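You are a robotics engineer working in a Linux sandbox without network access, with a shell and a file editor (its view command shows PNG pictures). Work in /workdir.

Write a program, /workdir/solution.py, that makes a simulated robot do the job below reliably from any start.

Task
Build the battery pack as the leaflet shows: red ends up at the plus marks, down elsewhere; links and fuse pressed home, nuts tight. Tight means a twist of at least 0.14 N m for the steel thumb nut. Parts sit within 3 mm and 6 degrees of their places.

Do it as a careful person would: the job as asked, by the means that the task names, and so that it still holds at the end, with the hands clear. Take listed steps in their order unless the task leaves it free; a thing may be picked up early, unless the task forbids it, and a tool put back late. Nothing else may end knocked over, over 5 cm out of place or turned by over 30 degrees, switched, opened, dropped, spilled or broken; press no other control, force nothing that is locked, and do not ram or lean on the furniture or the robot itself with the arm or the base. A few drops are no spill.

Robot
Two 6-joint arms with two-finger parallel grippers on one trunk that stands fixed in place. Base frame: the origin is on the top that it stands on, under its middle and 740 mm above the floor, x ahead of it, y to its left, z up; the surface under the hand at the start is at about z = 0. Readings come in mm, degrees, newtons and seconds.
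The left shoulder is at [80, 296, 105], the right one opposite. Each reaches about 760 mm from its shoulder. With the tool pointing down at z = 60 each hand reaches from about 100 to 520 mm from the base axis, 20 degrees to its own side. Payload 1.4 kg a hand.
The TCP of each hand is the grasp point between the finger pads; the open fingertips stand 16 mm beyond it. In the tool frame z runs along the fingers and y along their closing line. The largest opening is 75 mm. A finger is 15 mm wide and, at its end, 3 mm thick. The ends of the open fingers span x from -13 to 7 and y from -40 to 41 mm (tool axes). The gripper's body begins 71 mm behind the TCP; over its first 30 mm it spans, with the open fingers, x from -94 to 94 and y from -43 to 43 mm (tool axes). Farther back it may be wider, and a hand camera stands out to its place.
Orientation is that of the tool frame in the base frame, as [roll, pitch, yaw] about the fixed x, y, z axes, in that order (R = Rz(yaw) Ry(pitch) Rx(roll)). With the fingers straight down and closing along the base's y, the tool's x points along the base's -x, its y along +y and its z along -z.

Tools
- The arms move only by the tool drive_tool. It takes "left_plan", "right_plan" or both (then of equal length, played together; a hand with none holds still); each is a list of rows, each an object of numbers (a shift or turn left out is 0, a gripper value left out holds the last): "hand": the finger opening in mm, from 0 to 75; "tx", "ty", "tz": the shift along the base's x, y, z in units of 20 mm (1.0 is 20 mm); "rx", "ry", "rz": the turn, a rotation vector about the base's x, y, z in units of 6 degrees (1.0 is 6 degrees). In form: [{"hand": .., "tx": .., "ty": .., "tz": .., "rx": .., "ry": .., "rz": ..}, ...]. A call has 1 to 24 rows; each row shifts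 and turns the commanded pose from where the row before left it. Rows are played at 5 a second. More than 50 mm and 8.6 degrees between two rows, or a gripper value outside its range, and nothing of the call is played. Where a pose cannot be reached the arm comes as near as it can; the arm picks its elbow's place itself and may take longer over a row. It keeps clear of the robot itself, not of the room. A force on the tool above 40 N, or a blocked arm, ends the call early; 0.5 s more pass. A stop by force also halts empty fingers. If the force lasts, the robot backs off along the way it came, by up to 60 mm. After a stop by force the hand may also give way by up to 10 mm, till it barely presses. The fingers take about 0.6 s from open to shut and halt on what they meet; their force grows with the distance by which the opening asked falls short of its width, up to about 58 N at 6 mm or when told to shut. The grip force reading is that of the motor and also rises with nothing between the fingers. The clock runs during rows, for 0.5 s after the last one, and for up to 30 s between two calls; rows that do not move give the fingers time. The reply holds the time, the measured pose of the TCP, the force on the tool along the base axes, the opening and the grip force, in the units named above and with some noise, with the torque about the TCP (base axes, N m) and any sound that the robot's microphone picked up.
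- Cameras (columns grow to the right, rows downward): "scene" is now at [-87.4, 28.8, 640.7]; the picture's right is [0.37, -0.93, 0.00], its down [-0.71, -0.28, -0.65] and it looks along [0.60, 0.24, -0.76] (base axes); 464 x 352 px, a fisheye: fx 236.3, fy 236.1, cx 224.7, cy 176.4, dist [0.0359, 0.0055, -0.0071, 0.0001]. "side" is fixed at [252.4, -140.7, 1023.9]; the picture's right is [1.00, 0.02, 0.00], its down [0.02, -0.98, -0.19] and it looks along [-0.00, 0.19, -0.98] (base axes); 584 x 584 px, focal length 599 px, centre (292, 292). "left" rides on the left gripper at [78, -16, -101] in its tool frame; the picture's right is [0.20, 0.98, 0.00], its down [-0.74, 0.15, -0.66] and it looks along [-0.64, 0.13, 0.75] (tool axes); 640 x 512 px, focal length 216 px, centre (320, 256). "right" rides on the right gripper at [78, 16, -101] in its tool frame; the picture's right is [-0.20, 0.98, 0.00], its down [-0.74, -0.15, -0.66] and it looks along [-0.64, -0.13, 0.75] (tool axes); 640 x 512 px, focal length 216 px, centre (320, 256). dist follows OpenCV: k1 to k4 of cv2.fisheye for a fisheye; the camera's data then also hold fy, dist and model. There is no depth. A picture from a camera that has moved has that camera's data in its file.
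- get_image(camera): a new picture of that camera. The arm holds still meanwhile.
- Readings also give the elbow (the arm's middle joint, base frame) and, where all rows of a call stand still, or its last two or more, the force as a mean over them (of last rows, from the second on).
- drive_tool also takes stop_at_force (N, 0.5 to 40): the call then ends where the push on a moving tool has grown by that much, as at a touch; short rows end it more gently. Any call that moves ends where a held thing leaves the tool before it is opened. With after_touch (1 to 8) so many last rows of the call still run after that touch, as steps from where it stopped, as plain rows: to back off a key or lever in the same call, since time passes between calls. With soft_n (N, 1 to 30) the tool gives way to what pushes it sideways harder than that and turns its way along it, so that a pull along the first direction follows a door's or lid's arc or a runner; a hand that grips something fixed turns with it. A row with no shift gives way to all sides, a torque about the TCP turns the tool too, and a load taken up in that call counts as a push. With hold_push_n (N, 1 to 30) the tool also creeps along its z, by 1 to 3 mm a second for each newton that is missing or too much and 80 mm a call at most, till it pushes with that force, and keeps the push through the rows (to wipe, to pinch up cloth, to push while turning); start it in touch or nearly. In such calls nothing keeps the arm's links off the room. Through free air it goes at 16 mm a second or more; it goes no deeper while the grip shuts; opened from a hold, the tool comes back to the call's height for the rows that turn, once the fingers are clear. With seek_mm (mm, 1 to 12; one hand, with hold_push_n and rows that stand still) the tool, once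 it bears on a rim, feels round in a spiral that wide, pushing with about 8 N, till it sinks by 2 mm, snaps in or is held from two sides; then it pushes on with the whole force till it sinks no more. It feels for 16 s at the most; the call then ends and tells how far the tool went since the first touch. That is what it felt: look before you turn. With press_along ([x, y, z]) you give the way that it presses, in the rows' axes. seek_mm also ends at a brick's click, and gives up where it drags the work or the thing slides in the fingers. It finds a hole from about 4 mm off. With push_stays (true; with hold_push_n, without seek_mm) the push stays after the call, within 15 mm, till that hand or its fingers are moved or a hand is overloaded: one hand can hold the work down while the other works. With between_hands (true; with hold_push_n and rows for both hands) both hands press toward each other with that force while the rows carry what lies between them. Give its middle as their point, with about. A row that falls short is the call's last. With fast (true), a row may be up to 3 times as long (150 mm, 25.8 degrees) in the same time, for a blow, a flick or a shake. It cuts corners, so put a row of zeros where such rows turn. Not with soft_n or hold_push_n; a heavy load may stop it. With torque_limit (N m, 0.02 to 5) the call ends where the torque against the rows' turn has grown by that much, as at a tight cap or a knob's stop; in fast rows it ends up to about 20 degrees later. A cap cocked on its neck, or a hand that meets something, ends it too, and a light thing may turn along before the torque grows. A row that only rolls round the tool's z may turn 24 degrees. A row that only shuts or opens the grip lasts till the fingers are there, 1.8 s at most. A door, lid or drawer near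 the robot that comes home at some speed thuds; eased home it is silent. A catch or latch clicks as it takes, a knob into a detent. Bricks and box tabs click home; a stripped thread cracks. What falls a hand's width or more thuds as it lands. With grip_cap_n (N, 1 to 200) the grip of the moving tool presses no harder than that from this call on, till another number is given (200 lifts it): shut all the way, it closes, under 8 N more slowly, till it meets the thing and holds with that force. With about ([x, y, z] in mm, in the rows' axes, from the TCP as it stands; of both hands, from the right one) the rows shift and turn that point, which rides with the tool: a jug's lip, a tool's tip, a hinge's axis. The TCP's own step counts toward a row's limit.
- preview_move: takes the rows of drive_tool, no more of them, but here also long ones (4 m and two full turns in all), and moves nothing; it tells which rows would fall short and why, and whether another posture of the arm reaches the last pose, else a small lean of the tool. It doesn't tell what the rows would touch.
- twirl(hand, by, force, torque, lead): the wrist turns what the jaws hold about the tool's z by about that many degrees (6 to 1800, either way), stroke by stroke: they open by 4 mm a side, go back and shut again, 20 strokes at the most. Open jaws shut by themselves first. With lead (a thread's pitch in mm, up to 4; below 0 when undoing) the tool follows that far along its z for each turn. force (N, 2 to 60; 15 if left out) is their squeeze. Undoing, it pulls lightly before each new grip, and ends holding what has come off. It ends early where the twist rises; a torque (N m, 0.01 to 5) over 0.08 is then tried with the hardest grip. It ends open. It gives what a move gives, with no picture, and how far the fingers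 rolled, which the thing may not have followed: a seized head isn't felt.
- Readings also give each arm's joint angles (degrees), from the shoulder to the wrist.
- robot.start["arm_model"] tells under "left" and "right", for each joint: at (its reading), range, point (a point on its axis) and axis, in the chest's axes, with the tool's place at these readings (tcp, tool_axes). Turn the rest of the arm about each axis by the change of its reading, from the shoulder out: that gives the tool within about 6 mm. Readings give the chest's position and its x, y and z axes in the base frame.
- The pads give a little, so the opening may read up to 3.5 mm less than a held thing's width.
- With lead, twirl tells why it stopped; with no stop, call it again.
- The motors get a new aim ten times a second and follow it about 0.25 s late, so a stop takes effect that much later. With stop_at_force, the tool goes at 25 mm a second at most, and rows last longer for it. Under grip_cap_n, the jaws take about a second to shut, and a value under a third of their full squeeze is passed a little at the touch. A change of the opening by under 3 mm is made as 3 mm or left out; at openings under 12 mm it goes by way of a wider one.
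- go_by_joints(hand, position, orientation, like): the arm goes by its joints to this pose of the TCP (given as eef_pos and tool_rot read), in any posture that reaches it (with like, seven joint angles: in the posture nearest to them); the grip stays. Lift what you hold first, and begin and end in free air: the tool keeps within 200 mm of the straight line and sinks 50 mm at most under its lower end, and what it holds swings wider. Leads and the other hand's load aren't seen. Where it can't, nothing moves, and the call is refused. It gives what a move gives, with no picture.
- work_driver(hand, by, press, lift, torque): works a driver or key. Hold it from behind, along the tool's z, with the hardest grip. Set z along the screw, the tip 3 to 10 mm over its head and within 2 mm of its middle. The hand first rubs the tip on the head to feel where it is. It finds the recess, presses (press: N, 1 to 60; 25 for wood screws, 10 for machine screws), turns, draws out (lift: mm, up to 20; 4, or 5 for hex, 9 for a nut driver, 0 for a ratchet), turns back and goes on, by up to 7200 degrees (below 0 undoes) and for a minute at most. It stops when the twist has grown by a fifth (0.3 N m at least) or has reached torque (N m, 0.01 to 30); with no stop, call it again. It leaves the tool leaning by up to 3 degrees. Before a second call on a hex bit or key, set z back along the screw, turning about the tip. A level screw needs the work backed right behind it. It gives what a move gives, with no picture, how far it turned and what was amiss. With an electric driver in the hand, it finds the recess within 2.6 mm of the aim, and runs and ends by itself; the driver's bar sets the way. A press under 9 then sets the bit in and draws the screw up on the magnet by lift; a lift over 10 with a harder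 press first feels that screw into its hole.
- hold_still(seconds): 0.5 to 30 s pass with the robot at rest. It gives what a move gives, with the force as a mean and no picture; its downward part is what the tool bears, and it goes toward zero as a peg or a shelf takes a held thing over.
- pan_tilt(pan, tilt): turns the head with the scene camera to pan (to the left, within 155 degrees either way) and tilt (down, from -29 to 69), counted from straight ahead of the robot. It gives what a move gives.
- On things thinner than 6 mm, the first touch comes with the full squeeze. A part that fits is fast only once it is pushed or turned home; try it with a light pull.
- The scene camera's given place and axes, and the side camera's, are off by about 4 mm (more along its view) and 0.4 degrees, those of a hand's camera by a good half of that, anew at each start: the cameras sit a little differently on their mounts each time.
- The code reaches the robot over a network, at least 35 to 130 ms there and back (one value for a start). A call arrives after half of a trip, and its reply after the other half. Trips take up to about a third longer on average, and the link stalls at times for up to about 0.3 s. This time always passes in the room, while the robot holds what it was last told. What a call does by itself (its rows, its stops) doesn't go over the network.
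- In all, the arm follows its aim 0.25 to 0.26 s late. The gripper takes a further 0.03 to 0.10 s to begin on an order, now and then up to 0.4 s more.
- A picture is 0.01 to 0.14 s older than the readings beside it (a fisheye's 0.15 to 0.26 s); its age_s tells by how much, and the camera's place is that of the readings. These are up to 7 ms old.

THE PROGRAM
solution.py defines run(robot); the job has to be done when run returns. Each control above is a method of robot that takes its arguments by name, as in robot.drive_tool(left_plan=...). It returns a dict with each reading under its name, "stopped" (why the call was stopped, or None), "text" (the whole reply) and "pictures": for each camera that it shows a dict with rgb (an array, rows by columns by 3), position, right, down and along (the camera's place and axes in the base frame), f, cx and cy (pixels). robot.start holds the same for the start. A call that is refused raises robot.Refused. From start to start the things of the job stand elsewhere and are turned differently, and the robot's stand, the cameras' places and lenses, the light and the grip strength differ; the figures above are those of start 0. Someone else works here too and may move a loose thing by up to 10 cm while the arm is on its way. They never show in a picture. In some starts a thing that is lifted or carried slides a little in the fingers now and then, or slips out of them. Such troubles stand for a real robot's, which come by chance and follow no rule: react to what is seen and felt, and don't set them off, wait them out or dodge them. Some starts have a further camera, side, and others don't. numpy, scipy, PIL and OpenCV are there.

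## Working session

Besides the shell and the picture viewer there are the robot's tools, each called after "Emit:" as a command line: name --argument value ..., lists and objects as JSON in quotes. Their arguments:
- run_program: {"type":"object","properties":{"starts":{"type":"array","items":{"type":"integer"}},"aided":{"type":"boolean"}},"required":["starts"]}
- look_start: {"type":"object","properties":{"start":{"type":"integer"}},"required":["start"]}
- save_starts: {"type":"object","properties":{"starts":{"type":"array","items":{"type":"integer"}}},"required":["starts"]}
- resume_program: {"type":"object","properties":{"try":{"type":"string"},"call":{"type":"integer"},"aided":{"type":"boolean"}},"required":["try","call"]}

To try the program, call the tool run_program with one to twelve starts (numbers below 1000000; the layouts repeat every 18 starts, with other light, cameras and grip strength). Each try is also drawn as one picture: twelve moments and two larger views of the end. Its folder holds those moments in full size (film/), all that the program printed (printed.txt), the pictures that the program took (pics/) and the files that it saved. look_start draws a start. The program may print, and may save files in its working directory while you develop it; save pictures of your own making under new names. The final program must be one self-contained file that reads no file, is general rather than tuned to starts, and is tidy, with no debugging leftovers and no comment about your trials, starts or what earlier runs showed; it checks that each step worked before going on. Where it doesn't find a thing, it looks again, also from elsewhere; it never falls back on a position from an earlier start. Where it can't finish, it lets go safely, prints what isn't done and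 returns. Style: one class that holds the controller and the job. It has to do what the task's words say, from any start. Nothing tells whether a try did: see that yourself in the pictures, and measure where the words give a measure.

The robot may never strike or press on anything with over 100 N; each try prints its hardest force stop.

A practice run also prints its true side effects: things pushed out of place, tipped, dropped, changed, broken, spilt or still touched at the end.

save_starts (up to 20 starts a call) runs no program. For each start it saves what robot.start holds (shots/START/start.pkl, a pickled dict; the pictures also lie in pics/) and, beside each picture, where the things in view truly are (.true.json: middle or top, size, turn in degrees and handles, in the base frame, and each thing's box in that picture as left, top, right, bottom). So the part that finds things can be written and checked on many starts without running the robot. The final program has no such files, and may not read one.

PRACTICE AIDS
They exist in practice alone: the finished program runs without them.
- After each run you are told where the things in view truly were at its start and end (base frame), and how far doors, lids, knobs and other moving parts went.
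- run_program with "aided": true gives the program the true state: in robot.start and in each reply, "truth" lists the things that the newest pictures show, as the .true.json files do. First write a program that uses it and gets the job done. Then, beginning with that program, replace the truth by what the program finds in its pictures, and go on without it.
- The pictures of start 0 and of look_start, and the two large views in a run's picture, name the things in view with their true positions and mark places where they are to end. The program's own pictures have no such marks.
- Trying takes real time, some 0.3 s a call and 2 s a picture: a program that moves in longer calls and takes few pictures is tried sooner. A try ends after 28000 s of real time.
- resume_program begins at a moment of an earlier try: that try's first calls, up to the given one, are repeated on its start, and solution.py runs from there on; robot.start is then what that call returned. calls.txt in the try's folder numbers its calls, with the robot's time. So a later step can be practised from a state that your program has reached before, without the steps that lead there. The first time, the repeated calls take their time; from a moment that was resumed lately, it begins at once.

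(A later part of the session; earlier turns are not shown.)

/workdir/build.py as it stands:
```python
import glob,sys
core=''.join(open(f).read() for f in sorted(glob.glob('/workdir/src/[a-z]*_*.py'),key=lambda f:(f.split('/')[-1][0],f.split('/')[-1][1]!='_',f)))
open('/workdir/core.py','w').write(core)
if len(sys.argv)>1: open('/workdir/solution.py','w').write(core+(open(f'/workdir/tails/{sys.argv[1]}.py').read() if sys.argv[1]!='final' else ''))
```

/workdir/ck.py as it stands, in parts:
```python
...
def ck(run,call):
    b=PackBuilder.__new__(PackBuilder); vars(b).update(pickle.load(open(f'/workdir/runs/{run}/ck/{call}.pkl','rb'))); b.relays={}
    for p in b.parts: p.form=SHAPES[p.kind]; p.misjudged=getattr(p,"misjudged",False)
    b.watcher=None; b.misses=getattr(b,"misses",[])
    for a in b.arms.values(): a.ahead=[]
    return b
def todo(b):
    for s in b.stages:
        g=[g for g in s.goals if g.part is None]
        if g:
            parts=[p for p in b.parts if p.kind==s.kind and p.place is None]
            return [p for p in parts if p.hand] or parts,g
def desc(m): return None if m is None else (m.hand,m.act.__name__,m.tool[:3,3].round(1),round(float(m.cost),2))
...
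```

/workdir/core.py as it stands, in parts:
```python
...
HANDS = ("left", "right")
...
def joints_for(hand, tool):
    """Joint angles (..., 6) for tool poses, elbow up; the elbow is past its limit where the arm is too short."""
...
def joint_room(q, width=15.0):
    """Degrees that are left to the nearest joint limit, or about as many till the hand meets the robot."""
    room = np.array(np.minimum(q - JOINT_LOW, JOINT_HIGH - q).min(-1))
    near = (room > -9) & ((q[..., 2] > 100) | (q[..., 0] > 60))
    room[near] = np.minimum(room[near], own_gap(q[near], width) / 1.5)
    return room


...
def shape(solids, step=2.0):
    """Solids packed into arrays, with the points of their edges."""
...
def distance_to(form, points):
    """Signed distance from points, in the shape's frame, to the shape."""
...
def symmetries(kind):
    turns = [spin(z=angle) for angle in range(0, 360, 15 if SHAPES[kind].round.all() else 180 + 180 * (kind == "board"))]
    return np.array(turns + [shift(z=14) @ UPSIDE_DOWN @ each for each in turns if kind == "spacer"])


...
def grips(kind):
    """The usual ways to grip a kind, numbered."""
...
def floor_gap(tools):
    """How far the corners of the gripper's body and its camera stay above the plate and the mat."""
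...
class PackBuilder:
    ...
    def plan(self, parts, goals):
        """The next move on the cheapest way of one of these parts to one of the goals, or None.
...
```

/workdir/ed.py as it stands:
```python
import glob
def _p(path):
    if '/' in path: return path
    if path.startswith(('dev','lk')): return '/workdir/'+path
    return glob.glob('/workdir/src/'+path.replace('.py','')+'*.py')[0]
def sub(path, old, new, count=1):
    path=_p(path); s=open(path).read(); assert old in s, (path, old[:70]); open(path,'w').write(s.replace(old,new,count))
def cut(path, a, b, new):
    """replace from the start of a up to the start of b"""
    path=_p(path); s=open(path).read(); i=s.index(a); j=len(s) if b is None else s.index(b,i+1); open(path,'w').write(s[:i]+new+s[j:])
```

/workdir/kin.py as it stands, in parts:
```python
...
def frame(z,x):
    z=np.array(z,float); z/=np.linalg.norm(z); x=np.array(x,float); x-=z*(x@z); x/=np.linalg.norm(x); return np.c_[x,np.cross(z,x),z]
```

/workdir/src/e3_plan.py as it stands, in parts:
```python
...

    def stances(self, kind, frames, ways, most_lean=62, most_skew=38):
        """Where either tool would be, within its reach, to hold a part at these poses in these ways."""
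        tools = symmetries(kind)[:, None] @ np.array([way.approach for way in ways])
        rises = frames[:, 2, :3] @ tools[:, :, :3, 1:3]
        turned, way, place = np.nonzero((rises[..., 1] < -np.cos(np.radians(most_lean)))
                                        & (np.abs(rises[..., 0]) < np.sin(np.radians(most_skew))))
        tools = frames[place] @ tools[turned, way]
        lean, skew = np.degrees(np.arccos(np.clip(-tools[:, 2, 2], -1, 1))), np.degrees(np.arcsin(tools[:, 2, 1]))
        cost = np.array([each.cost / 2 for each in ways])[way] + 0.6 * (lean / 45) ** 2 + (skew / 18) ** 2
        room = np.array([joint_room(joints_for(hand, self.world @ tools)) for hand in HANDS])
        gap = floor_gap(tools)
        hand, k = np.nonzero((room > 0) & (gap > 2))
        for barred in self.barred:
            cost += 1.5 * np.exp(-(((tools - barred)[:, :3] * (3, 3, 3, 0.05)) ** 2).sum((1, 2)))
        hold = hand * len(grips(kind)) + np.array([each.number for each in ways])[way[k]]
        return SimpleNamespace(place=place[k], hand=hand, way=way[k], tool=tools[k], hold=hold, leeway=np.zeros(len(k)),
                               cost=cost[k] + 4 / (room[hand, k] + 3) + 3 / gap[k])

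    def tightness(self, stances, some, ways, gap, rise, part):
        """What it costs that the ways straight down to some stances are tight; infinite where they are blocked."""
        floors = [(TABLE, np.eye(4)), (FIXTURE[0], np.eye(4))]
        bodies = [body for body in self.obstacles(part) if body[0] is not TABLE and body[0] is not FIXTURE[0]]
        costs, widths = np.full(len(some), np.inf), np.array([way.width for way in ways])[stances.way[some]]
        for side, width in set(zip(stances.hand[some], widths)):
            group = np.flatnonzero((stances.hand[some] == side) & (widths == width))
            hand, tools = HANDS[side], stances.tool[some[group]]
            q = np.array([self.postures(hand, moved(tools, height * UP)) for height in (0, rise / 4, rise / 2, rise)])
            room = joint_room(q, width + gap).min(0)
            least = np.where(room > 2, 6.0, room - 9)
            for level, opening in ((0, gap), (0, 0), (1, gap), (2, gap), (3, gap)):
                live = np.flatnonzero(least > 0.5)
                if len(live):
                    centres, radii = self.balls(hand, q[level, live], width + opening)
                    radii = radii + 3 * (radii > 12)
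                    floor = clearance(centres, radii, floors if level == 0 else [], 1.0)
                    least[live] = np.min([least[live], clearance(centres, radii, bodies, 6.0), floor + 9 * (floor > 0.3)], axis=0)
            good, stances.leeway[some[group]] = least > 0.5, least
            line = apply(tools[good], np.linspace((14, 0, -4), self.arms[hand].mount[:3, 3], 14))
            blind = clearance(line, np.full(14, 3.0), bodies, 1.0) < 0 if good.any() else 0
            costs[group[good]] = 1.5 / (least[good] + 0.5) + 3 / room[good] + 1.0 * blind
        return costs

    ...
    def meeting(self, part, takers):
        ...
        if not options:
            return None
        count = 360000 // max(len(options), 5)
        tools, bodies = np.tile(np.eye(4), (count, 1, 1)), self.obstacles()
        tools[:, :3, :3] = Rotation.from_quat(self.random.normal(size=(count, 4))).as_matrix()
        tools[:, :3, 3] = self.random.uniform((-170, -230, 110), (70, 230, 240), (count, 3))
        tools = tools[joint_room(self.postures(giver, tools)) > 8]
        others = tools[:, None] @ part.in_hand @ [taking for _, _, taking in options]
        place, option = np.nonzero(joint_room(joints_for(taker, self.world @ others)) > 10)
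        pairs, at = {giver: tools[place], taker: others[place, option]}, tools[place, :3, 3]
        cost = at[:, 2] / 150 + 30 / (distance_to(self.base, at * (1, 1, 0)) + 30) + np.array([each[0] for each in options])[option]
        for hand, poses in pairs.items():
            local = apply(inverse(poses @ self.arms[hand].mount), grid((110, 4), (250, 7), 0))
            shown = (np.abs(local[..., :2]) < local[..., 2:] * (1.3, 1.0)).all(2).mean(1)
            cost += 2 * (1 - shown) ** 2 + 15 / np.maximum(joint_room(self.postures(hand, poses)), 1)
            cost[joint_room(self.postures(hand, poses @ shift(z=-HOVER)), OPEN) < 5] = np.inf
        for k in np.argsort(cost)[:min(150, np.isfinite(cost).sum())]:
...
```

```bash
cd /workdir && cat ck.py sm.py; cat seg.sh; ls runs/030_start97 | head -30; tail -n 5 runs/030_start97/printed.txt; free -m
```

```text
"""ck(run,call) -> PackBuilder from a checkpoint (offline, no robot)"""
from core import *
import core,pickle,time,sys
def ck(run,call):
    b=PackBuilder.__new__(PackBuilder); vars(b).update(pickle.load(open(f'/workdir/runs/{run}/ck/{call}.pkl','rb'))); b.relays={}
    for p in b.parts: p.form=SHAPES[p.kind]; p.misjudged=getattr(p,"misjudged",False)
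    b.watcher=None; b.misses=getattr(b,"misses",[])
    for a in b.arms.values(): a.ahead=[]
    return b
def todo(b):
    for s in b.stages:
        g=[g for g in s.goals if g.part is None]
        if g:
            parts=[p for p in b.parts if p.kind==s.kind and p.place is None]
            return [p for p in parts if p.hand] or parts,g
def desc(m): return None if m is None else (m.hand,m.act.__name__,m.tool[:3,3].round(1),round(float(m.cost),2))
np.set_printoptions(precision=2,suppress=True,linewidth=170)
"""one-line-per-move summary: python sm.py run [from to]"""
import sys,re
run=sys.argv[1]; a,b=(int(x) for x in sys.argv[2:4]) if len(sys.argv)>2 else (0,10**9)
out=[];cur=None;last=None
for l in open(f'/workdir/runs/{run}/out.txt'):
    if l.startswith('== call'):
        p=l.split(); cur=int(p[2]); 
        if a<=cur<b: out.append(('\n' if (p[4],p[5])!=last else ' | ')+(p[4]+p[5]+': ')*((p[4],p[5])!=last)+p[2]); last=(p[4],p[5])
        continue
    if cur is None or not a<=cur<b: continue
    if l.startswith(' plan'):
        m=re.search(r"\('(.).*?', '(\w+)', 'tilt', (-?\d+)",l); out.append(' NONE' if not m else ' %s%s%s'%(m[1].upper(),{'pick':'p','hand_over':'x','put_down':'v','fit_in':'>'}.get(m[2],m[2]),m[3]))
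    elif 'heard' in l: out.append(' *'+l.split('heard:')[1].strip()[:12])
    elif 'seek_mm' in l: out.append(' s')
    elif 'UNSURE' in l: out.append('?')
    elif l.startswith(' detect'): out.append(' {'+l.split(' ',4)[-1].strip()[:60]+'}')
    elif l[0] not in ' \n' and not re.match(r'(left|right|time|chest|head|fingers|strokes|stops)',l): out.append(' !'+l.strip().replace('the ','')[:48])
print(''.join(out))
#!/bin/bash
# seg.sh RUN call [n moves] [egrep -v pattern]
awk -v c="$2" -v n="${3:-1}" '/^== call/{if(on)k++; if($3==c)on=1} on&&k<n' /workdir/runs/$1/out.txt | grep -Ev "${4:-^  look.* sure|^   settle}" | sed 's/-0\.0\b/0/g; s/\b0\.0\b/0/g; s/np.float64//g; s/; the commanded pose is now the measured one//; s/^ *//' | cut -c1-${W:-150}
calls.txt
ck
film
film.png
looks.pkl
out.txt
pics
printed.txt
solution.py
               total        used        free      shared  buff/cache   available
Mem:            3984         349        3625          13         259        3635
Swap:              0           0           0
```

```bash
cd /workdir && ls runs/030_start97/ck | sort -n | tail -n 3; tail -n 3 runs/030_start97/calls.txt | cut -c1-300; cat > /tmp/a.py <<'E'
import sys; sys.path.insert(0,'/workdir')
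from ck import *
import resource
b=ck('030_start97',992)
print([(p.kind,p.frame[:3,3].round(1),p.frame[:3,2].round(2)) for p in b.parts if p.place is None])
t=time.time()
m=b.plan(*todo(b)); print(desc(m),time.time()-t, resource.getrusage(resource.RUSAGE_SELF).ru_maxrss/1000)
E
timeout 500 python /tmp/a.py
```

```text
906.pkl
928.pkl
992.pkl
990 1326.2 s drive_tool
991 1327.6 s drive_tool
992 1327.7 s get_image
[('board', array([80.1,  0.1, 18.2]), array([0., 0., 1.])), ('fuse', array([-137.1, -156.1,    8. ]), array([0.2 , 0.97, 0.14])), ('spacer', array([ 122., -200.,    0.]), array([-0., -0.,  1.])), ('spacer', array([130.8, -14.9,   0. ]), array([-0.,  0.,  1.])), ('nut', array([ -11.1, -112. ,   28.1]), array([ 0.02, -0.05, -1.  ])), ('nut', array([  67.1, -175.1,   10.1]), array([-0.,  0.,  1.]))]
('right', 'pick', array([ 120. , -200. ,   20.4]), 1.91) 6.115254163742065 882.944
```

```bash
cd /workdir && cat src/a_geom.py | sed -n 1,276p
```

```text
"""Builds the battery pack of the leaflet with two arms and their hand cameras.

Lengths are in mm and angles in degrees; a pose is a 4 x 4 matrix. The "world" frame has
its origin on the table under the middle of the pack's base, with y along the pack.
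"""
import contextlib
import functools
import heapq
import itertools
from types import SimpleNamespace

import cv2
import numpy as np
from scipy.spatial.transform import Rotation

HANDS = ("left", "right")
OTHER = {"left": "right", "right": "left"}
UP = np.array([0.0, 0.0, 1.0])


# ---------------------------------------------------------------- poses

def turn(vector):
    """Rotation matrix of a rotation vector in degrees."""
    return cv2.Rodrigues(np.radians(np.asarray(vector, float)))[0]


def angles(rotation):
    """Rotation vector, in degrees, of a rotation matrix."""
    return Rotation.from_matrix(rotation).as_rotvec(degrees=True)


def pose(at=(0, 0, 0), rotation=np.eye(3)):
    result = np.eye(4)
    result[:3, :3], result[:3, 3] = rotation, at
    return result


def spin(x=0.0, y=0.0, z=0.0):
    return pose(rotation=turn([x, y, z]))


def shift(x=0.0, y=0.0, z=0.0):
    return pose((x, y, z))


inverse = np.linalg.inv


def apply(frame, points):
    """Points carried by a pose, or by each of a stack of poses."""
    offset = frame[:3, 3] if frame.ndim == 2 else frame[:, None, :3, 3]
    return np.asarray(points, float) @ np.swapaxes(frame[..., :3, :3], -1, -2) + offset


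def unit(vectors):
    vectors = np.asarray(vectors, float)
    return vectors / np.maximum(np.linalg.norm(vectors, axis=-1, keepdims=True), 1e-9)


def axes(z, x):
    """Rotation with this z axis and an x axis as near to x as can be."""
    z = unit(z)
    x = unit(np.asarray(x, float) - z * np.dot(x, z))
    return np.column_stack([x, np.cross(z, x), z])


def twist(frame):
    """Shift and rotation vector of a pose, as six numbers."""
    return np.concatenate([frame[..., :3, 3], angles(frame[..., :3, :3])], -1)


def untwist(six):
    """The pose of a twist, or of each of a stack of twists."""
    return pose(six[:3], turn(six[3:])) if np.ndim(six) == 1 else np.array([untwist(row) for row in six])


def apart(first, second):
    """Distance and angle between two poses."""
    step = twist(inverse(first) @ second)
    return np.linalg.norm(step[:3]), np.linalg.norm(step[3:])


def far_off(first, second):
    """Whether a plan that was made for one pose no longer holds for the other."""
    return np.any(np.greater(apart(first, second), (7, 12)))


def between(first, second, share):
    rotation = turn(share * angles(second[:3, :3] @ first[:3, :3].T)) @ first[:3, :3]
    return pose(first[:3, 3] + share * (second[:3, 3] - first[:3, 3]), rotation)


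def moved(frame, step):
    """The pose shifted by a step given in the outer frame."""
    return pose(step) @ frame


def carry_cover(cover, frame):
    """The covariance of a twist, restated for a frame that rides at this pose."""
    back, lever = frame[:3, :3].T, np.radians(np.cross(np.eye(3), frame[:3, 3])).T
    slopes = np.block([[back, back @ lever], [0 * back, back]])
    return slopes @ cover @ slopes.T


def doubt(*spreads):
    """Covariance from standard deviations: one for the shifts and one for the turns, or all six."""
    return np.diag(np.square(np.repeat(spreads, 6 // len(spreads)), dtype=float))


def least_by(keys, values, count):
    """For each key below count, the least of its values."""
    least = np.full(count, np.inf)
    np.minimum.at(least, keys, values)
    return least


def cheapest(start, onward, patience):
    """Best-first search that tests a step only when its turn has come.

    onward(state) yields (cost, least cost still to come, key, test); the test returns the next
    state or None. A state with the key None is a goal. The result is (cost, states) or None.
    """
    heap, reached, order = [(0.0, 0, 0.0, "start", lambda: start, [])], set(), itertools.count(1)
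    while heap and patience > 0:
        _, _, spent, key, test, trail = heapq.heappop(heap)
        if key in reached:
            continue
        patience -= 1
        state = test()
        if state is None:
            continue
        if key is None:
            return spent, trail[1:] + [state]
        reached.add(key)
        for cost, rest, step_key, step_test in onward(state):
            heapq.heappush(heap, (spent + cost + rest, next(order), spent + cost, step_key, step_test, trail + [state]))
    return None


# ---------------------------------------------------------------- arm kinematics

UPPER_ARM, FOREARM, FOREARM_BEND, WRIST = 264.0, 252.2, 13.76, 73.9
WRIST_TO_TCP = np.array([43.6, 0.0, 167.0])
ARM_FOOT = {"left": np.array([60.0, 300.0, 105.0]), "right": np.array([60.0, -300.0, 105.0])}
MIRROR = {"left": -1, "right": 1}
JOINT_LOW = np.array([-110.0, -85, 28, -87, 14, -116])
JOINT_HIGH = np.array([110.0, 112, 168, 87, 166, 116])
JOINT_MIDDLE = np.array([20.0, 30, 80, 50, 90, 0])
PARKED = np.array([-22.0, -32, 116, 66, 90, 0])


def about(axis, degrees):
    """Rotation matrices about one coordinate axis, for an array of angles."""
    c, s = np.cos(np.radians(degrees)), np.sin(np.radians(degrees))
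    result = np.zeros(np.shape(degrees) + (3, 3))
    i, j = (axis + 1) % 3, (axis + 2) % 3
    result[..., axis, axis] = 1
    result[..., i, i], result[..., j, j], result[..., j, i], result[..., i, j] = c, c, s, -s
    return result


def chain(hand, q):
    """Tool pose, joint centres and joint axes for joint angles q (..., 6)."""
    q, side = np.asarray(q, float), MIRROR[hand]
    swing = about(2, side * q[..., 0])
    shoulder = ARM_FOOT[hand] + 20 * swing[..., 0]
    elbow = shoulder + UPPER_ARM * (swing @ about(1, q[..., 1]))[..., 2]
    fore = swing @ about(1, q[..., 1] + q[..., 2] - FOREARM_BEND)
    knuckle = elbow + FOREARM * fore[..., 2]
    pitched = swing @ about(1, q[..., 1] + q[..., 2] + q[..., 3])
    wrist = knuckle + WRIST * pitched[..., 2]
    rotation = pitched @ about(0, side * (q[..., 4] - 90)) @ about(2, side * q[..., 5])
    tool = np.zeros(q.shape[:-1] + (4, 4))
    tool[..., :3, :3], tool[..., :3, 3], tool[..., 3, 3] = rotation, wrist + rotation @ WRIST_TO_TCP, 1
    centres = np.stack([0 * wrist + ARM_FOOT[hand], shoulder, elbow, knuckle, wrist, wrist], -2)
    lines = np.stack([side * swing[..., 2], swing[..., 1], swing[..., 1], swing[..., 1],
                      side * pitched[..., 0], side * rotation[..., 2]], -2)
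    return tool, centres, lines


def joints_for(hand, tool):
    """Joint angles (..., 6) for tool poses, elbow up; the elbow is past its limit where the arm is too short."""
    side, rotation = MIRROR[hand], tool[..., :3, :3]
    wrist = tool[..., :3, 3] - rotation @ WRIST_TO_TCP - ARM_FOOT[hand]
    swing = np.degrees(np.arctan2(wrist[..., 1], wrist[..., 0]))
    local = about(2, -swing) @ rotation
    lean = -np.degrees(np.arcsin(np.clip(local[..., 1, 2], -1, 1)))
    pitch = np.degrees(np.arctan2(local[..., 0, 2], local[..., 2, 2])) % 360
    rest = about(0, -lean) @ about(1, -pitch) @ local
    roll = np.degrees(np.arctan2(rest[..., 1, 0], rest[..., 0, 0]))
    out = np.hypot(wrist[..., 0], wrist[..., 1]) - 20 - WRIST * np.sin(np.radians(pitch))
    rise = wrist[..., 2] - WRIST * np.cos(np.radians(pitch))
    cosine = (out ** 2 + rise ** 2 - UPPER_ARM ** 2 - FOREARM ** 2) / (2 * UPPER_ARM * FOREARM)
    bend = np.arccos(np.clip(cosine, -1, 1))
    lift = np.degrees(np.arctan2(out, rise)
                      - np.arctan2(FOREARM * np.sin(bend), UPPER_ARM + FOREARM * np.cos(bend)))
    elbow = np.degrees(bend) + FOREARM_BEND
    return np.stack([side * swing, lift, elbow, pitch - lift - elbow, 90 + side * lean, side * roll], -1)


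def own_gap(q, width):
    """Clearance of a hand, at postures (n, 6), from its own upper arm and shoulder and from both arms' feet."""
    tool, centres, _ = chain("right", q)
    side = np.vstack([np.linspace((6, width / 2 + 1.5, 17, 0), (-8, width / 2 + 8.5, -65, 20), 4), (-77, 45, -62, 21)])
    balls = np.vstack([(84, 18, -108, 18), side, side * (1, -1, 1, 1)])
    points, (foot, shoulder, elbow), gaps = apply(tool, balls[:, :3]), (centres[:, k, None] for k in range(3)), []
    feet = [(foot + (11, y - 76, -64), foot + (11, y + 76, -64), radius) for y, radius in ((0, 34.5), (600, 45))]
    for start, end, radius in [(shoulder, elbow, 40), (shoulder, shoulder + 3 * UP, 49)] + feet:
        line = end - start
        share = np.clip(((points - start) * line).sum(2) / (line ** 2).sum(2), 0, 1)
        gaps.append(np.linalg.norm(points - start - share[..., None] * line, axis=2) - balls[:, 3] - radius)
    return np.min(gaps, axis=(0, 2))


def joint_room(q, width=15.0):
    """Degrees that are left to the nearest joint limit, or about as many till the hand meets the robot."""
    room = np.array(np.minimum(q - JOINT_LOW, JOINT_HIGH - q).min(-1))
    near = (room > -9) & ((q[..., 2] > 100) | (q[..., 0] > 60))
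    room[near] = np.minimum(room[near], own_gap(q[near], width) / 1.5)
    return room


# How the true arm departs from its readings. Each joint has an offset, a scale error and a sag
# under the hand's weight; the foot is shifted and tilted; the tool sits a little askew.
FLAW_SPREAD = np.array([3.0] * 6 + [0.7] * 6 + [0.3, 0.3, 0.3, 0.5, 0.5, 0.3]
                       + [7, 7, 5, 1.3, 1.3, 0.3] + [1.5, 1.5, 1.5, 0.3, 0.3, 0.3])


def flaw_terms(hand, q):
    """What the offset, the scale error and the sag of each joint are multiplied by."""
    tool, centres, lines = chain(hand, q)
    weight = (tool @ [-35.0, 0, -100, 1])[..., None, :3]
    return np.stack([1 + 0 * q, (q - JOINT_MIDDLE) / 57, np.cross(lines, weight - centres)[..., 2] / 100], -2)


def joint_flaws(hand, q, flaws):
    return (flaw_terms(hand, q) * flaws[:18].reshape(3, 6)).sum(-2)


def foot_flaw(hand, flaws):
    return pose(ARM_FOOT[hand]) @ untwist(flaws[18:24]) @ pose(-ARM_FOOT[hand])


def flawed_chain(hand, q, flaws):
    """Like chain, but where the arm truly is when it reads q."""
    tool, centres, lines = chain(hand, q + joint_flaws(hand, q, flaws))
    foot = foot_flaw(hand, flaws)
    return foot @ tool @ untwist(flaws[24:]), apply(foot, centres), lines @ foot[:3, :3].T


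def flaw_slopes(hand, q, flaws):
    """True tool poses for postures (n, 6), and their twists per unit of each flaw."""
    tool, centres, lines = flawed_chain(hand, q, flaws)
    at, rotation, every = tool[:, None, :3, 3], tool[:, :3, :3], np.tile(np.eye(3), (len(q), 1, 1))

    def swung(ways, pivots):
        return np.concatenate([np.radians(np.cross(ways, at - pivots)) @ rotation, ways @ rotation], -1)

    joints = (flaw_terms(hand, q)[..., None] * swung(lines, centres)[:, None]).reshape(len(q), 18, 6)
    slopes = [joints, np.concatenate([rotation, 0 * rotation], -1), swung(every, ARM_FOOT[hand]),
              np.tile(np.eye(6), (len(q), 1, 1))]
    return tool, np.concatenate(slopes, 1).transpose(0, 2, 1)


def fit_flaws(hand, sightings, flaws):
    """The flaws that best explain sightings (posture, true tool pose, weight), and their covariance."""
    q, seen, weights = (np.array(column) for column in zip(*sightings))
    for _ in range(3):
        tool, slopes = flaw_slopes(hand, q, flaws)
        miss = twist(inverse(tool) @ seen)
        trust = weights / (1 + np.einsum("ni,nij,nj->n", miss, weights, miss) / 60)[:, None, None] ** 0.5
        weighted = (trust @ slopes).reshape(-1, len(flaws)).T
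        known = np.diag(FLAW_SPREAD ** -2) + weighted @ slopes.reshape(-1, len(flaws))
        flaws = flaws + np.linalg.solve(known, weighted @ miss.ravel() - flaws / FLAW_SPREAD ** 2)
    return flaws, inverse(known)
```

```bash
cd /workdir && cat src/b_model.py; dmesg 2>/dev/null | tail -n 5
```

```text
# ---------------------------------------------------------------- shapes of things

PAINT = {"mat": (62, 95, 128), "plate": (125, 128, 126), "black": (24, 23, 22), "pit": (10, 9, 9),
         "shade": (52, 54, 50), "white": (222, 218, 204), "mark": (205, 200, 200), "rail": (180, 174, 165),
         "red": (185, 38, 30), "cell": (45, 128, 168), "orange": (205, 98, 24), "green": (10, 90, 42),
         "yellow": (195, 165, 20), "fuse": (22, 88, 195), "steel": (170, 166, 155), "fins": (85, 82, 84),
         "hand": (30, 29, 28), "paper": (205, 198, 185)}
PALETTE = np.array(list(PAINT.values()), float)
CODE = {name: k for k, name in enumerate(PAINT)}


def box(x, y, z, paint, corner=0.0, edges=True):
    """A block; each of x, y, z is a range, or one number for a range about zero."""
    spans = np.array([(-s, s) if np.isscalar(s) else s for s in (x, y, z)], float)
    return SimpleNamespace(low=spans[:, 0], high=spans[:, 1], round=False, paint=paint,
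                           corner=corner, edges=edges)


def rod(x, y, radius, z, paint, edges=True):
    solid = box((x - radius, x + radius), (y - radius, y + radius), z, paint, edges=edges)
    solid.round = True
    return solid


def spot(x, y, radius, z, paint):
    """A round mark or hole on a top face."""
    return rod(x, y, radius, (z, z + 0.02), paint)


def patch(x, y, z, paint):
    """A square mark or slot on a top face."""
    return box(x, y, (z, z + 0.02), paint)


def outline(solid, step):
    """Points on the edges of a solid and the edges' directions there."""
    low, high = solid.low, solid.high
    flat = high[2] - low[2] < 0.1
    points, along = [], []
    if solid.round:
        radius = (high[0] - low[0]) / 2
        a = np.linspace(0, 2 * np.pi, max(12, int(2 * np.pi * radius / step)), endpoint=False)
        for z in (high[2],) if flat else (low[2], high[2]):
            points.append(np.c_[low[0] + radius * (1 + np.cos(a)), low[1] + radius * (1 + np.sin(a)), 0 * a + z])
            along.append(np.c_[-np.sin(a), np.cos(a), 0 * a])
        return np.vstack(points), np.vstack(along)
    for axis in range(2 if flat or solid.corner > 1 else 3):
        trim = solid.corner + 0.8
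        length = high[axis] - low[axis] - 2 * trim
        if length < 0:
            continue
        count = int(length / max(step, length / 45)) + 1
        i, j = (axis + 1) % 3, (axis + 2) % 3
        for u, v in itertools.product((low[i], high[i]), (low[j], high[j])):
            line = np.zeros((count, 3))
            line[:, axis], line[:, i], line[:, j] = low[axis] + trim + length * (np.arange(count) + 0.5) / count, u, v
            if not flat or line[0, 2] == high[2]:
                points.append(line)
                along.append(np.tile(np.eye(3)[axis], (count, 1)))
    return np.vstack(points + [np.zeros((0, 3))]), np.vstack(along + [np.zeros((0, 3))])


def shape(solids, step=2.0):
    """Solids packed into arrays, with the points of their edges."""
    low, high = np.array([s.low for s in solids]), np.array([s.high for s in solids])
    drawn = [(k, *outline(s, step)) for k, s in enumerate(solids) if s.edges]
    drawn.append((0, np.zeros((0, 3)), np.zeros((0, 3))))
    return SimpleNamespace(
        solids=solids, low=low, high=high, step=step, round=np.array([s.round for s in solids]),
        paint=np.array([CODE[s.paint] for s in solids]), bulky=high[:, 2] - low[:, 2] > 0.1,
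        least=low.min(0), most=high.max(0), owner=np.concatenate([np.full(len(p), k) for k, p, _ in drawn]),
        points=np.vstack([p for _, p, _ in drawn]), along=np.vstack([a for _, _, a in drawn]))


def distance_to(form, points):
    """Signed distance from points, in the shape's frame, to the shape."""
    low, high, is_round = form.low[form.bulky], form.high[form.bulky], form.round[form.bulky]
    offset = np.abs(points[:, None] - (low + high) / 2)
    gap = offset - (high - low) / 2
    if is_round.any():
        gap[:, is_round, 0] = np.hypot(offset[:, is_round, 0], offset[:, is_round, 1]) - (high - low)[is_round, 0] / 2
        gap[:, is_round, 1] = -1e3
    outside = np.maximum(gap, 0)
    return (np.sqrt(np.einsum("ijk,ijk->ij", outside, outside)) + np.minimum(gap.max(2), 0)).min(1)


def trace(bodies, origin, rays):
    """First hit of each ray among (shape, pose) bodies: its range, paint and body."""
    reach, paint, which = np.full(len(rays), 1e5), np.zeros(len(rays), int), np.full(len(rays), -1)
    for number, (form, frame) in enumerate(bodies):
        start = (origin - frame[:3, 3]) @ frame[:3, :3]
        way = rays @ frame[:3, :3] + 1e-12
        a, b = (form.least - start) / way, (form.most - start) / way
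        enter, leave = np.minimum(a, b).max(1), np.maximum(a, b).min(1)
        near = np.flatnonzero((enter <= leave) & (leave > 0) & (enter < reach))
        if not len(near):
            continue
        way = way[near]
        spans = []
        for axis in range(3):
            a = (form.low[:, axis] - start[axis]) / way[:, axis, None]
            b = (form.high[:, axis] - start[axis]) / way[:, axis, None]
            spans.append((np.minimum(a, b), np.maximum(a, b)))
        enter, leave = np.maximum(spans[0][0], spans[1][0]), np.minimum(spans[0][1], spans[1][1])
        if form.round.any():
            low, high = form.low[form.round, :2], form.high[form.round, :2]
            centre, flat = (low + high) / 2 - start[:2], (way[:, :2] ** 2).sum(1)[:, None]
            middle = way[:, :2] @ centre.T / flat
            half = middle ** 2 - ((centre ** 2).sum(1) - (high - low)[:, 0] ** 2 / 4) / flat
            half = np.where(half > 0, np.sqrt(np.abs(half)), -1.0)
            enter[:, form.round], leave[:, form.round] = middle - half, middle + half
        enter, leave = np.maximum(enter, spans[2][0]), np.minimum(leave, spans[2][1])
        enter[(enter > leave) | (enter < 1)] = 1e6
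        first = enter.argmin(1)
        hit = enter[np.arange(len(near)), first]
        closer = hit < reach[near]
        near = near[closer]
        reach[near], paint[near], which[near] = hit[closer], form.paint[first[closer]], number
    return reach, paint, which


def clearance(centres, radii, bodies, far=16.0):
    """Least gap between each set of balls (sets, balls, 3) and the bodies; far at the most."""
    gaps = np.full(len(centres), far)
    low, high = centres - (radii[:, None] + far), centres + (radii[:, None] + far)
    set_low, set_high = low.min(1), high.max(1)
    for form, frame in bodies:
        middle = apply(frame, (form.least + form.most) / 2)
        half = np.abs(frame[:3, :3]) @ (form.most - form.least) / 2
        sets = np.flatnonzero(((set_low < middle + half) & (set_high > middle - half)).all(1) & (gaps > -20))
        if len(sets):
            row, ball = np.nonzero(((low[sets] < middle + half) & (high[sets] > middle - half)).all(2))
            local = (centres[sets[row], ball] - frame[:3, 3]) @ frame[:3, :3]
            np.minimum.at(gaps, sets[row], distance_to(form, local) - radii[ball])
    return gaps


def ball_gaps(centres, radii, others, other_radii):
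    """Least gap between each set of balls (sets, balls, 3) and one other set."""
    gaps = np.empty(len(centres))
    for k, balls in enumerate(centres):
        squares = (balls ** 2).sum(1)[:, None] + (others ** 2).sum(1) - 2 * balls @ others.T
        gaps[k] = (np.sqrt(np.abs(squares)) - radii[:, None] - other_radii).min()
    return gaps
```

```bash
cd /workdir && cat > /tmp/x.py <<'E'
import sys; sys.path.insert(0,'/workdir')
from ed import *
sub('b_model','''    """Signed distance from points, in the shape's frame, to the shape."""
''','''    """Signed distance from points, in the shape's frame, to the shape."""
    if len(points) > 3000:
        return np.concatenate([distance_to(form, half) for half in np.array_split(points, 2)])
''')
E
python /tmp/x.py; python build.py mix; timeout 500 python /tmp/a.py
cat > /tmp/b.py <<'E'
import sys; sys.path.insert(0,'/workdir')
from ck import *
import resource,os,tracemalloc
run='030_start97'
print('base',resource.getrusage(resource.RUSAGE_SELF).ru_maxrss/1000)
tracemalloc.start()
for c in sorted(int(f[:-4]) for f in os.listdir(f'/workdir/runs/{run}/ck'))[::2]:
    b=ck(run,c)
    if not b.stages: continue
    tracemalloc.reset_peak(); t=time.time()
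    m=b.plan(*todo(b)); print(c,todo(b)[0][0].kind,desc(m),round(time.time()-t,1), tracemalloc.get_traced_memory()[1]//1000000)
E
timeout 550 python /tmp/b.py
```

```text
[('board', array([80.1,  0.1, 18.2]), array([0., 0., 1.])), ('fuse', array([-137.1, -156.1,    8. ]), array([0.2 , 0.97, 0.14])), ('spacer', array([ 122., -200.,    0.]), array([-0., -0.,  1.])), ('spacer', array([130.8, -14.9,   0. ]), array([-0.,  0.,  1.])), ('nut', array([ -11.1, -112. ,   28.1]), array([ 0.02, -0.05, -1.  ])), ('nut', array([  67.1, -175.1,   10.1]), array([-0.,  0.,  1.]))]
('right', 'pick', array([ 120. , -200. ,   20.4]), 1.91) 7.747974157333374 883.228
base 93.78
53 cell ('right', 'pick', array([-123.2,  137. ,   69.1]), 1.66) 11.3 540
106 cell ('right', 'pick', array([-73.3, 124. ,  69. ]), 1.67) 6.7 567
185 cell ('right', 'pick', array([-29.4, 119.1,  69. ]), 1.71) 7.3 567
226 cell ('right', 'pick', array([ 14. , 147.2,  68.7]), 1.76) 7.4 567
269 cell ('left', 'pick', array([ 12.1, 227.5,  69. ]), 4.22) 9.3 567
295 cell ('left', 'pick', array([-179.2,  181.3,   58.9]), 4.2) 5.1 567
318 cell ('left', 'pick', array([-180.6,  179.9,   58.9]), 4.2) 6.2 567
357 cell ('right', 'fit_in', array([-18. , -43.9,  77.2]), -2.2) 0.5 48
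402 cell ('left', 'hand_over', array([ 55.4,  -0.8, 164.4]), 3.54) 12.6 540
461 cell ('left', 'pick', array([ 99.6, 146.4,  68.8]), 4.27) 3.8 567
498 cell ('right', 'fit_in', array([-19.2,  11.9,  77.3]), 0.2) 0.4 38
517 cell ('left', 'pick', array([ 94. , 227.2,  68.2]), 4.63) 4.4 541
551 cell ('right', 'fit_in', array([ 16.6, -16.3,  78.3]), 0.04) 0.2 33
603 holder ('right', 'fit_in', array([ 0. , -0.8, 91.8]), 0.74) 0.2 1
641 link ('right', 'hand_over', array([-135.5,   48.9,  135.8]), 4.49) 4.9 245
674 link ('right', 'pick', array([  34.7, -244.1,   27.4]), 8.77) 3.3 259
699 link ('left', 'pick', array([-183.5,  181. ,   17.2]), 4.5) 2.1 259
734 link ('right', 'fit_in', array([ -2.6, -42. , 101.4]), -1.17) 0.2 17
771 link ('right', 'put_down', array([-183.9,  180.7,   19.9]), 7.76) 3.3 244
798 link ('left', 'hand_over', array([-50.9, 149.9, 115.7]), 3.75) 2.5 259
872 link ('right', 'pick', array([ -57. , -188. ,   28.1]), 9.17) 1.9 259
895 link ('left', 'pick', array([-93.3, 118.4,  27.2]), 4.56) 1.7 259
928 link ('right', 'fit_in', array([ -1.7,  14. , 101.2]), -1.11) 0.2 17
```

```bash
cd /workdir && cat src/d_grips.py
```

```text
# ---------------------------------------------------------------- ways to hold parts and to put them down

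# Each hold: the axis along which the fingers close, the middle and half size of the zone that they
# pinch, and how much it is disliked.
HOLDS = {"cell": [((0, 1, 0), (0, 0, z), (3, 9, 9.5), cost) for z, cost in ((10, 0), (32, 0.2), (53, 0))],
         "holder": [((1, 0, 0), (0, 0, 4), (30, 8, 4), 0)],
         "link": [((1, 0, 0), (0, 0, 5), (23.8, 6, 4.7), 0), ((0, 1, 0), (0, 0, 5), (6, 6.4, 4.7), 0)]
         + [((0, 0, side), (17, 0, 5), (6, 6, 5), 0.6) for side in (-1, 1)],
         "spacer": [((0, 1, 0), (0, 0, 9), (2.5, 5.5, 5), 0)],
         "board": [((1, 0, 0), (0, 0, 8), (12.6, 8, 5), 0), ((0, 1, 0), (0, 0, 8), (8, 14.6, 5), 1),
                   ((1, 0, 0), (0, FUSE_Y, 6), (4, 8, 3.6), 4), ((1, 0, 0), (6.1, 46.1, 6.3), (7.6, 4.5, 4), 5)],
         "nut": [((0, 1, 0), (0, 0, 9.5), (3, 9.5, 4.5), 0)],
         "fuse": [((1, 0, 0), (0, 0, 6), (9.3, 2.7, 5), 0), ((0, 1, 0), (0, 0, 7.5), (6, 2.7, 3.6), 0),
                  ((1, 0, 0), (0, 0, -1), (9.3, 2.7, 5), 0.5)]
         + [((0, 0, side), (0, 0, 2), (5, 2.2, 9.2), 1) for side in (-1, 1)]}
GRIP_ANGLES = [angle for angle in range(0, 360, 5) if angle % 10 == 0 or 30 < angle % 90 < 60]
LOWEST_TIP = {"board": 4.0, "spacer": 3.5, "nut": 4.0, "link": 2.5, "fuse": 4.0}
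# How a kind may be put down, and by how many degrees it may still lean when it is let go.
RELAY_RESTS = {"cell": [(SIDEWAYS, 0), (UPRIGHT, 0)], "link": [(SIDEWAYS, 20)], "fuse": [(SIDEWAYS, 0)],
               "nut": [(UPRIGHT, 20), (SIDEWAYS, 20)], "spacer": [(UPRIGHT, 20)]}
PASSED, LATCHED, FASTENED = ("cell", "link", "fuse"), ("link", "fuse"), ("link", "nut", "fuse")
PAD = np.array([(x, 0, z) for z in np.arange(-9.5, TIP) for x in np.arange(5.5, finger_back(z), -1)])
PAD_MIDDLE = np.array([0.0, 0.0, 6.0])
IN_PADS = np.array([1, 0, 1, 0, 1, 0])
MOST_OFF = np.array([(-7, -2, -6, -14, -5, -22), (9, 2, 1, 14, 5, 22)])
PICK_GAP, RELEASE_GAP, HOVER, DROP, RELAY_COST, PASSING_COST = 9.0, 6.0, 32.0, 2.0, 3.5, 2.0


@functools.lru_cache(maxsize=None)
def symmetries(kind):
    turns = [spin(z=angle) for angle in range(0, 360, 15 if SHAPES[kind].round.all() else 180 + 180 * (kind == "board"))]
    return np.array(turns + [shift(z=14) @ UPSIDE_DOWN @ each for each in turns if kind == "spacer"])


def make_grip(kind, hold, usual, number, off=np.zeros(6)):
    """A grip that departs by a twist from a usual pose of the tool in the part's frame, or None if it is none.

    The hand comes at the pose "approach"; its closing pads square the part up, which gives "tool".
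    """
    closing, middle, half, cost = hold
    width, area = 2 * abs(np.dot(closing, half)), np.prod(2 * np.array(half)[np.abs(closing) < 1])
    pivot = pose(middle, usual[:3, :3])
    tool = pivot @ untwist(off * IN_PADS) @ inverse(pivot) @ usual
    approach = pivot @ untwist(off * (1 - IN_PADS)) @ inverse(pivot) @ tool
    share = (np.abs(apply(tool, PAD) - middle) <= half).all(1).sum() / area
    if share < (0.18 if off.any() else 0.3):
        return None
    for frame, gap in ((tool, RELEASE_GAP), (approach, PICK_GAP - 2)):
        jaws, sizes = gripper_balls("left", round(width + gap))
        if (distance_to(SHAPES[kind], apply(frame, jaws)) < sizes).any():
            return None
    return SimpleNamespace(tool=tool, approach=approach, width=width, cost=cost + 0.5 / share + np.hypot(off[3], off[5]) / 10,
                           hold=hold, usual=usual, number=number, off=off)


@functools.lru_cache(maxsize=None)
def grips(kind):
    """The usual ways to grip a kind, numbered."""
    form, found = SHAPES[kind], []
    balls, radii = gripper_balls("left", 0)
    tips = balls[:, 2] > -25
    for hold, angle in itertools.product(HOLDS[kind], GRIP_ANGLES):
        closing, middle = hold[:2]
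        across = np.abs(closing) < 1
        for side in (1, -1) if kind == "board" else (1,):
            way = turn(np.multiply(closing, angle)) @ (-UP if across[2] else np.eye(3)[1])
            rotation = axes(way, np.cross(np.multiply(closing, side), way))
            at = middle - rotation @ PAD_MIDDLE
            for down in np.vstack([np.eye(3)[across], -np.eye(3)[across]]):
                floor = -LOWEST_TIP.get(kind, 1.3) if down[2] < 0 else (form.points @ down).max() - 1.3
                if down @ way > 0.45:
                    at = at - down * max(0, ((at + balls[tips] @ rotation.T) @ down + radii[tips]).max() - floor)
            found += filter(None, [make_grip(kind, hold, pose(at, rotation), len(found))])
    return found


def jostled(kind, ways, count, scale, random):
    """Up to so many grips that sit a little otherwise than these."""
    ways = ways * (count // len(ways) + 1)
    steps = scale * (MOST_OFF[1] - MOST_OFF[0]) * random.uniform(-0.5, 0.5, (len(ways), 6))
    return list(filter(None, [make_grip(kind, way.hold, way.usual, way.number, np.clip(way.off + step, *MOST_OFF))
                              for way, step in zip(ways, steps)]))


def present_grip(part):
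    """The way in which a hand holds this part, as a list of one grip."""
    return [SimpleNamespace(approach=inverse(part.in_hand), width=part.grip.width, cost=0.0, number=0)]


def holds(width, grip):
    """Whether shut fingers that read this opening have a part between them in this grip."""
    return max(1.5, grip.width - 4.5) < width < grip.width + 2


def approach_gaps(tools, width, other_width):
    """Clearance of a gripper that comes to these poses along its fingers from a shut one at the origin."""
    gaps, other = np.full(len(tools), 6.0), [(gripper_shape(round(other_width)), np.eye(4))]
    for opening, back in ((PICK_GAP, 0), (0, 0), (PICK_GAP, 12), (PICK_GAP, 30)):
        centres, radii = gripper_balls("left", round(width + opening))
        live = gaps > 0
        gaps[live] = np.minimum(gaps[live], clearance(apply(tools[live], centres - back * UP), radii + 4 * (radii > 12), other, 6.0))
    return gaps


def passing_costs(giving, takings, taking_width):
    """What it costs to pass a part from one grip to tools at these poses in its frame; infinite where they collide."""
    tools, gaps = inverse(giving.tool) @ takings, np.zeros(len(takings))
    facing = tools[:, 2, 2] < 0.5
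    gaps[facing] = approach_gaps(tools[facing], taking_width, giving.width)
    gaps[gaps > 0] = np.minimum(gaps[gaps > 0], approach_gaps(inverse(tools[gaps > 0]), giving.width, taking_width))
    return np.where(gaps > 0.5, PASSING_COST + 3 / (np.abs(gaps) + 0.5), np.inf)


@functools.lru_cache(maxsize=None)
def costs_to_pass(kind, number):
    """What it costs at least, from each grip of a kind, to pass the part to the grip of this number."""
    taking, turns = grips(kind)[number], symmetries(kind)
    takings = turns[::len(turns) // 8 or 1] @ taking.tool
    return np.array([passing_costs(giving, takings, taking.width).min() for giving in grips(kind)])


def squared_up(kind, frame):
    """A round part's pose, rolled about its own axis so that its x axis is level."""
    if not SHAPES[kind].round.all():
        return frame
    return pose(frame[:3, 3], axes(frame[:3, 2], np.cross(UP, frame[:3, 2]) if abs(frame[2, 2]) < 0.99 else (1, 0, 0)))


def lower_end(form, frame):
    """The middle of the side of a shape that faces down at this pose, in the shape's frame."""
    return middle_of(form) - frame[2, :3] * (form.most - form.least) / 2


@functools.lru_cache(maxsize=None)
def relay_poses(kind):
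    """Poses in which a part may be put down in order to grip it anew.

    A part that is let go leaning falls into the pose that "falls" names.
    """
    form, plate, frames, falls = SHAPES[kind], FIXTURE[0], [], []
    fixed = [(other, np.eye(4)) for other in [base_shape(PLUS_LAYOUT)] + FIXTURE[1:] + FITTINGS]
    spots = grid((165, 12), (330, 23), 0) - (75, 0, 0)
    for rest, lean in RELAY_RESTS.get(kind, [(UPRIGHT, 0)]):
        for heading in range(0, 360, 20):
            flat, leaning = (spin(z=heading) @ spin(x=angle) @ rest @ pose(-middle_of(form)) for angle in (0, lean))
            flat, leaning = (moved(frame, (0, 0, -apply(frame, form.points)[:, 2].min())) for frame in (flat, leaning))
            if heading == 0 or not (form.round.all() and rest is UPRIGHT):
                points = spots[:, None] + apply(flat, form.points[::len(form.points) // 40])
                off = (np.abs(points - middle_of(plate)) - (plate.most - plate.least) / 2)[..., :2].max(2)
                lifts = np.where(off.max(1) < -10, PLATE_TOP, 0)[:, None] * UP
                free = clearance(points + lifts[:, None], np.zeros(points.shape[1]), fixed) > 12
                places = (spots + lifts)[free & ((off.max(1) < -10) | (off.min(1) > 14))]
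                indices = list(range(len(frames), len(frames) + len(places)))
                frames, falls = frames + [moved(flat, at) for at in places], falls + indices
            if lean:
                frames, falls = frames + [moved(leaning, at) for at in places], falls + indices
    return SimpleNamespace(frames=np.array(frames), falls=np.array(falls))


def floor_gap(tools):
    """How far the corners of the gripper's body and its camera stay above the plate and the mat."""
    gaps = []
    for *centre, radius in ((-90, -42, -57, 6.5), (-90, 42, -57, 6.5), (86, -27, -112, 23), (86, 27, -112, 23)):
        points = (tools @ [*centre, 1])[:, :3]
        gaps.append(np.minimum(points[:, 2], distance_to(FIXTURE[0], points)) - radius)
    return np.min(gaps, axis=0)
```

```bash
cd /workdir && cat > /tmp/x.py <<'E'
import sys; sys.path.insert(0,'/workdir')
from ed import *
cut('e3_plan','    def stances(self','    def tightness(','''    def room(self, hand, tools):
        """How far the joints are from their limits at many tool poses, worked out batch by batch."""
        flat = tools.reshape(-1, 4, 4)
        rooms = [joint_room(joints_for(hand, self.world @ batch)) for batch in np.array_split(flat, len(flat) // 10000 + 1)]
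        return np.concatenate(rooms).reshape(tools.shape[:-2])

    def stances(self, kind, frames, ways, most_lean=62, most_skew=38):
        """Where either tool would be, within its reach, to hold a part at these poses in these ways."""
        found = []
        for turned in symmetries(kind)[:, None] @ np.array([way.approach for way in ways]):
            rises = frames[:, 2, :3] @ turned[:, :3, 1:3]
            way, place = np.nonzero((rises[..., 1] < -np.cos(np.radians(most_lean)))
                                    & (np.abs(rises[..., 0]) < np.sin(np.radians(most_skew))))
            tools = frames[place] @ turned[way]
            room, gap = np.array([self.room(hand, tools) for hand in HANDS]), floor_gap(tools)
            hand, k = np.nonzero((room > 0) & (gap > 2))
            found.append((place[k], hand, way[k], tools[k], 4 / (room[hand, k] + 3) + 3 / gap[k]))
        place, hand, way, tools, cost = (np.concatenate(column) for column in zip(*found))
        lean, skew = np.degrees(np.arccos(np.clip(-tools[:, 2, 2], -1, 1))), np.degrees(np.arcsin(tools[:, 2, 1]))
        cost += np.array([each.cost / 2 for each in ways])[way] + 0.6 * (lean / 45) ** 2 + (skew / 18) ** 2
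        for barred in self.barred:
            near = np.linalg.norm(tools[:, :3, 3] - barred[:3, 3], axis=1) < 60
            cost[near] += 1.5 * np.exp(-(((tools[near] - barred)[:, :3] * (3, 3, 3, 0.05)) ** 2).sum((1, 2)))
        hold = hand * len(grips(kind)) + np.array([each.number for each in ways])[way]
        return SimpleNamespace(place=place, hand=hand, way=way, tool=tools, hold=hold, leeway=0 * cost, cost=cost)

''')
sub('e3_plan','np.nonzero(joint_room(joints_for(taker, self.world @ others)) > 10)','np.nonzero(self.room(taker, others) > 10)')
E
cat ed.py; python /tmp/x.py; grep -n "def tightness" src/e3_plan.py; python build.py mix; timeout 500 python /tmp/a.py; timeout 500 python /tmp/b.py | head -20
```

```text
import glob
def _p(path):
    if '/' in path: return path
    if path.startswith(('dev','lk')): return '/workdir/'+path
    return glob.glob('/workdir/src/'+path.replace('.py','')+'*.py')[0]
def sub(path, old, new, count=1):
    path=_p(path); s=open(path).read(); assert old in s, (path, old[:70]); open(path,'w').write(s.replace(old,new,count))
def cut(path, a, b, new):
    """replace from the start of a up to the start of b"""
    path=_p(path); s=open(path).read(); i=s.index(a); j=len(s) if b is None else s.index(b,i+1); open(path,'w').write(s[:i]+new+s[j:])
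30:    def tightness(self, stances, some, ways, gap, rise, part):
[('board', array([80.1,  0.1, 18.2]), array([0., 0., 1.])), ('fuse', array([-137.1, -156.1,    8. ]), array([0.2 , 0.97, 0.14])), ('spacer', array([ 122., -200.,    0.]), array([-0., -0.,  1.])), ('spacer', array([130.8, -14.9,   0. ]), array([-0.,  0.,  1.])), ('nut', array([ -11.1, -112. ,   28.1]), array([ 0.02, -0.05, -1.  ])), ('nut', array([  67.1, -175.1,   10.1]), array([-0.,  0.,  1.]))]
('right', 'pick', array([ 120. , -200. ,   20.4]), 1.91) 4.469291925430298 198.284
base 93.54
53 cell ('right', 'pick', array([-123.2,  137. ,   69.1]), 1.66) 10.9 65
106 cell ('right', 'pick', array([-73.3, 124. ,  69. ]), 1.67) 6.5 90
185 cell ('right', 'pick', array([-29.4, 119.1,  69. ]), 1.71) 5.6 90
226 cell ('right', 'pick', array([ 14. , 147.2,  68.7]), 1.76) 5.6 90
269 cell ('left', 'pick', array([ 12.1, 227.5,  69. ]), 4.22) 9.5 91
295 cell ('left', 'pick', array([-179.2,  181.3,   58.9]), 4.2) 5.1 91
318 cell ('left', 'pick', array([-180.6,  179.9,   58.9]), 4.2) 4.4 91
357 cell ('right', 'fit_in', array([-18. , -43.9,  77.2]), -2.2) 0.6 46
402 cell ('left', 'hand_over', array([ 55.4,  -0.8, 164.4]), 3.54) 11.2 65
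461 cell ('left', 'pick', array([ 99.6, 146.4,  68.8]), 4.27) 3.4 90
498 cell ('right', 'fit_in', array([-19.2,  11.9,  77.3]), 0.2) 0.5 37
517 cell ('left', 'pick', array([ 94. , 227.2,  68.2]), 4.63) 2.8 65
551 cell ('right', 'fit_in', array([ 16.6, -16.3,  78.3]), 0.04) 0.3 32
603 holder ('right', 'fit_in', array([ 0. , -0.8, 91.8]), 0.74) 0.2 1
641 link ('right', 'hand_over', array([-135.5,   48.9,  135.8]), 4.49) 4.7 102
674 link ('right', 'pick', array([  34.7, -244.1,   27.4]), 8.77) 3.1 83
699 link ('left', 'pick', array([-183.5,  181. ,   17.2]), 4.5) 1.8 83
734 link ('right', 'fit_in', array([ -2.6, -42. , 101.4]), -1.17) 0.2 16
771 link ('right', 'put_down', array([-183.9,  180.7,   19.9]), 7.76) 3.2 69
```

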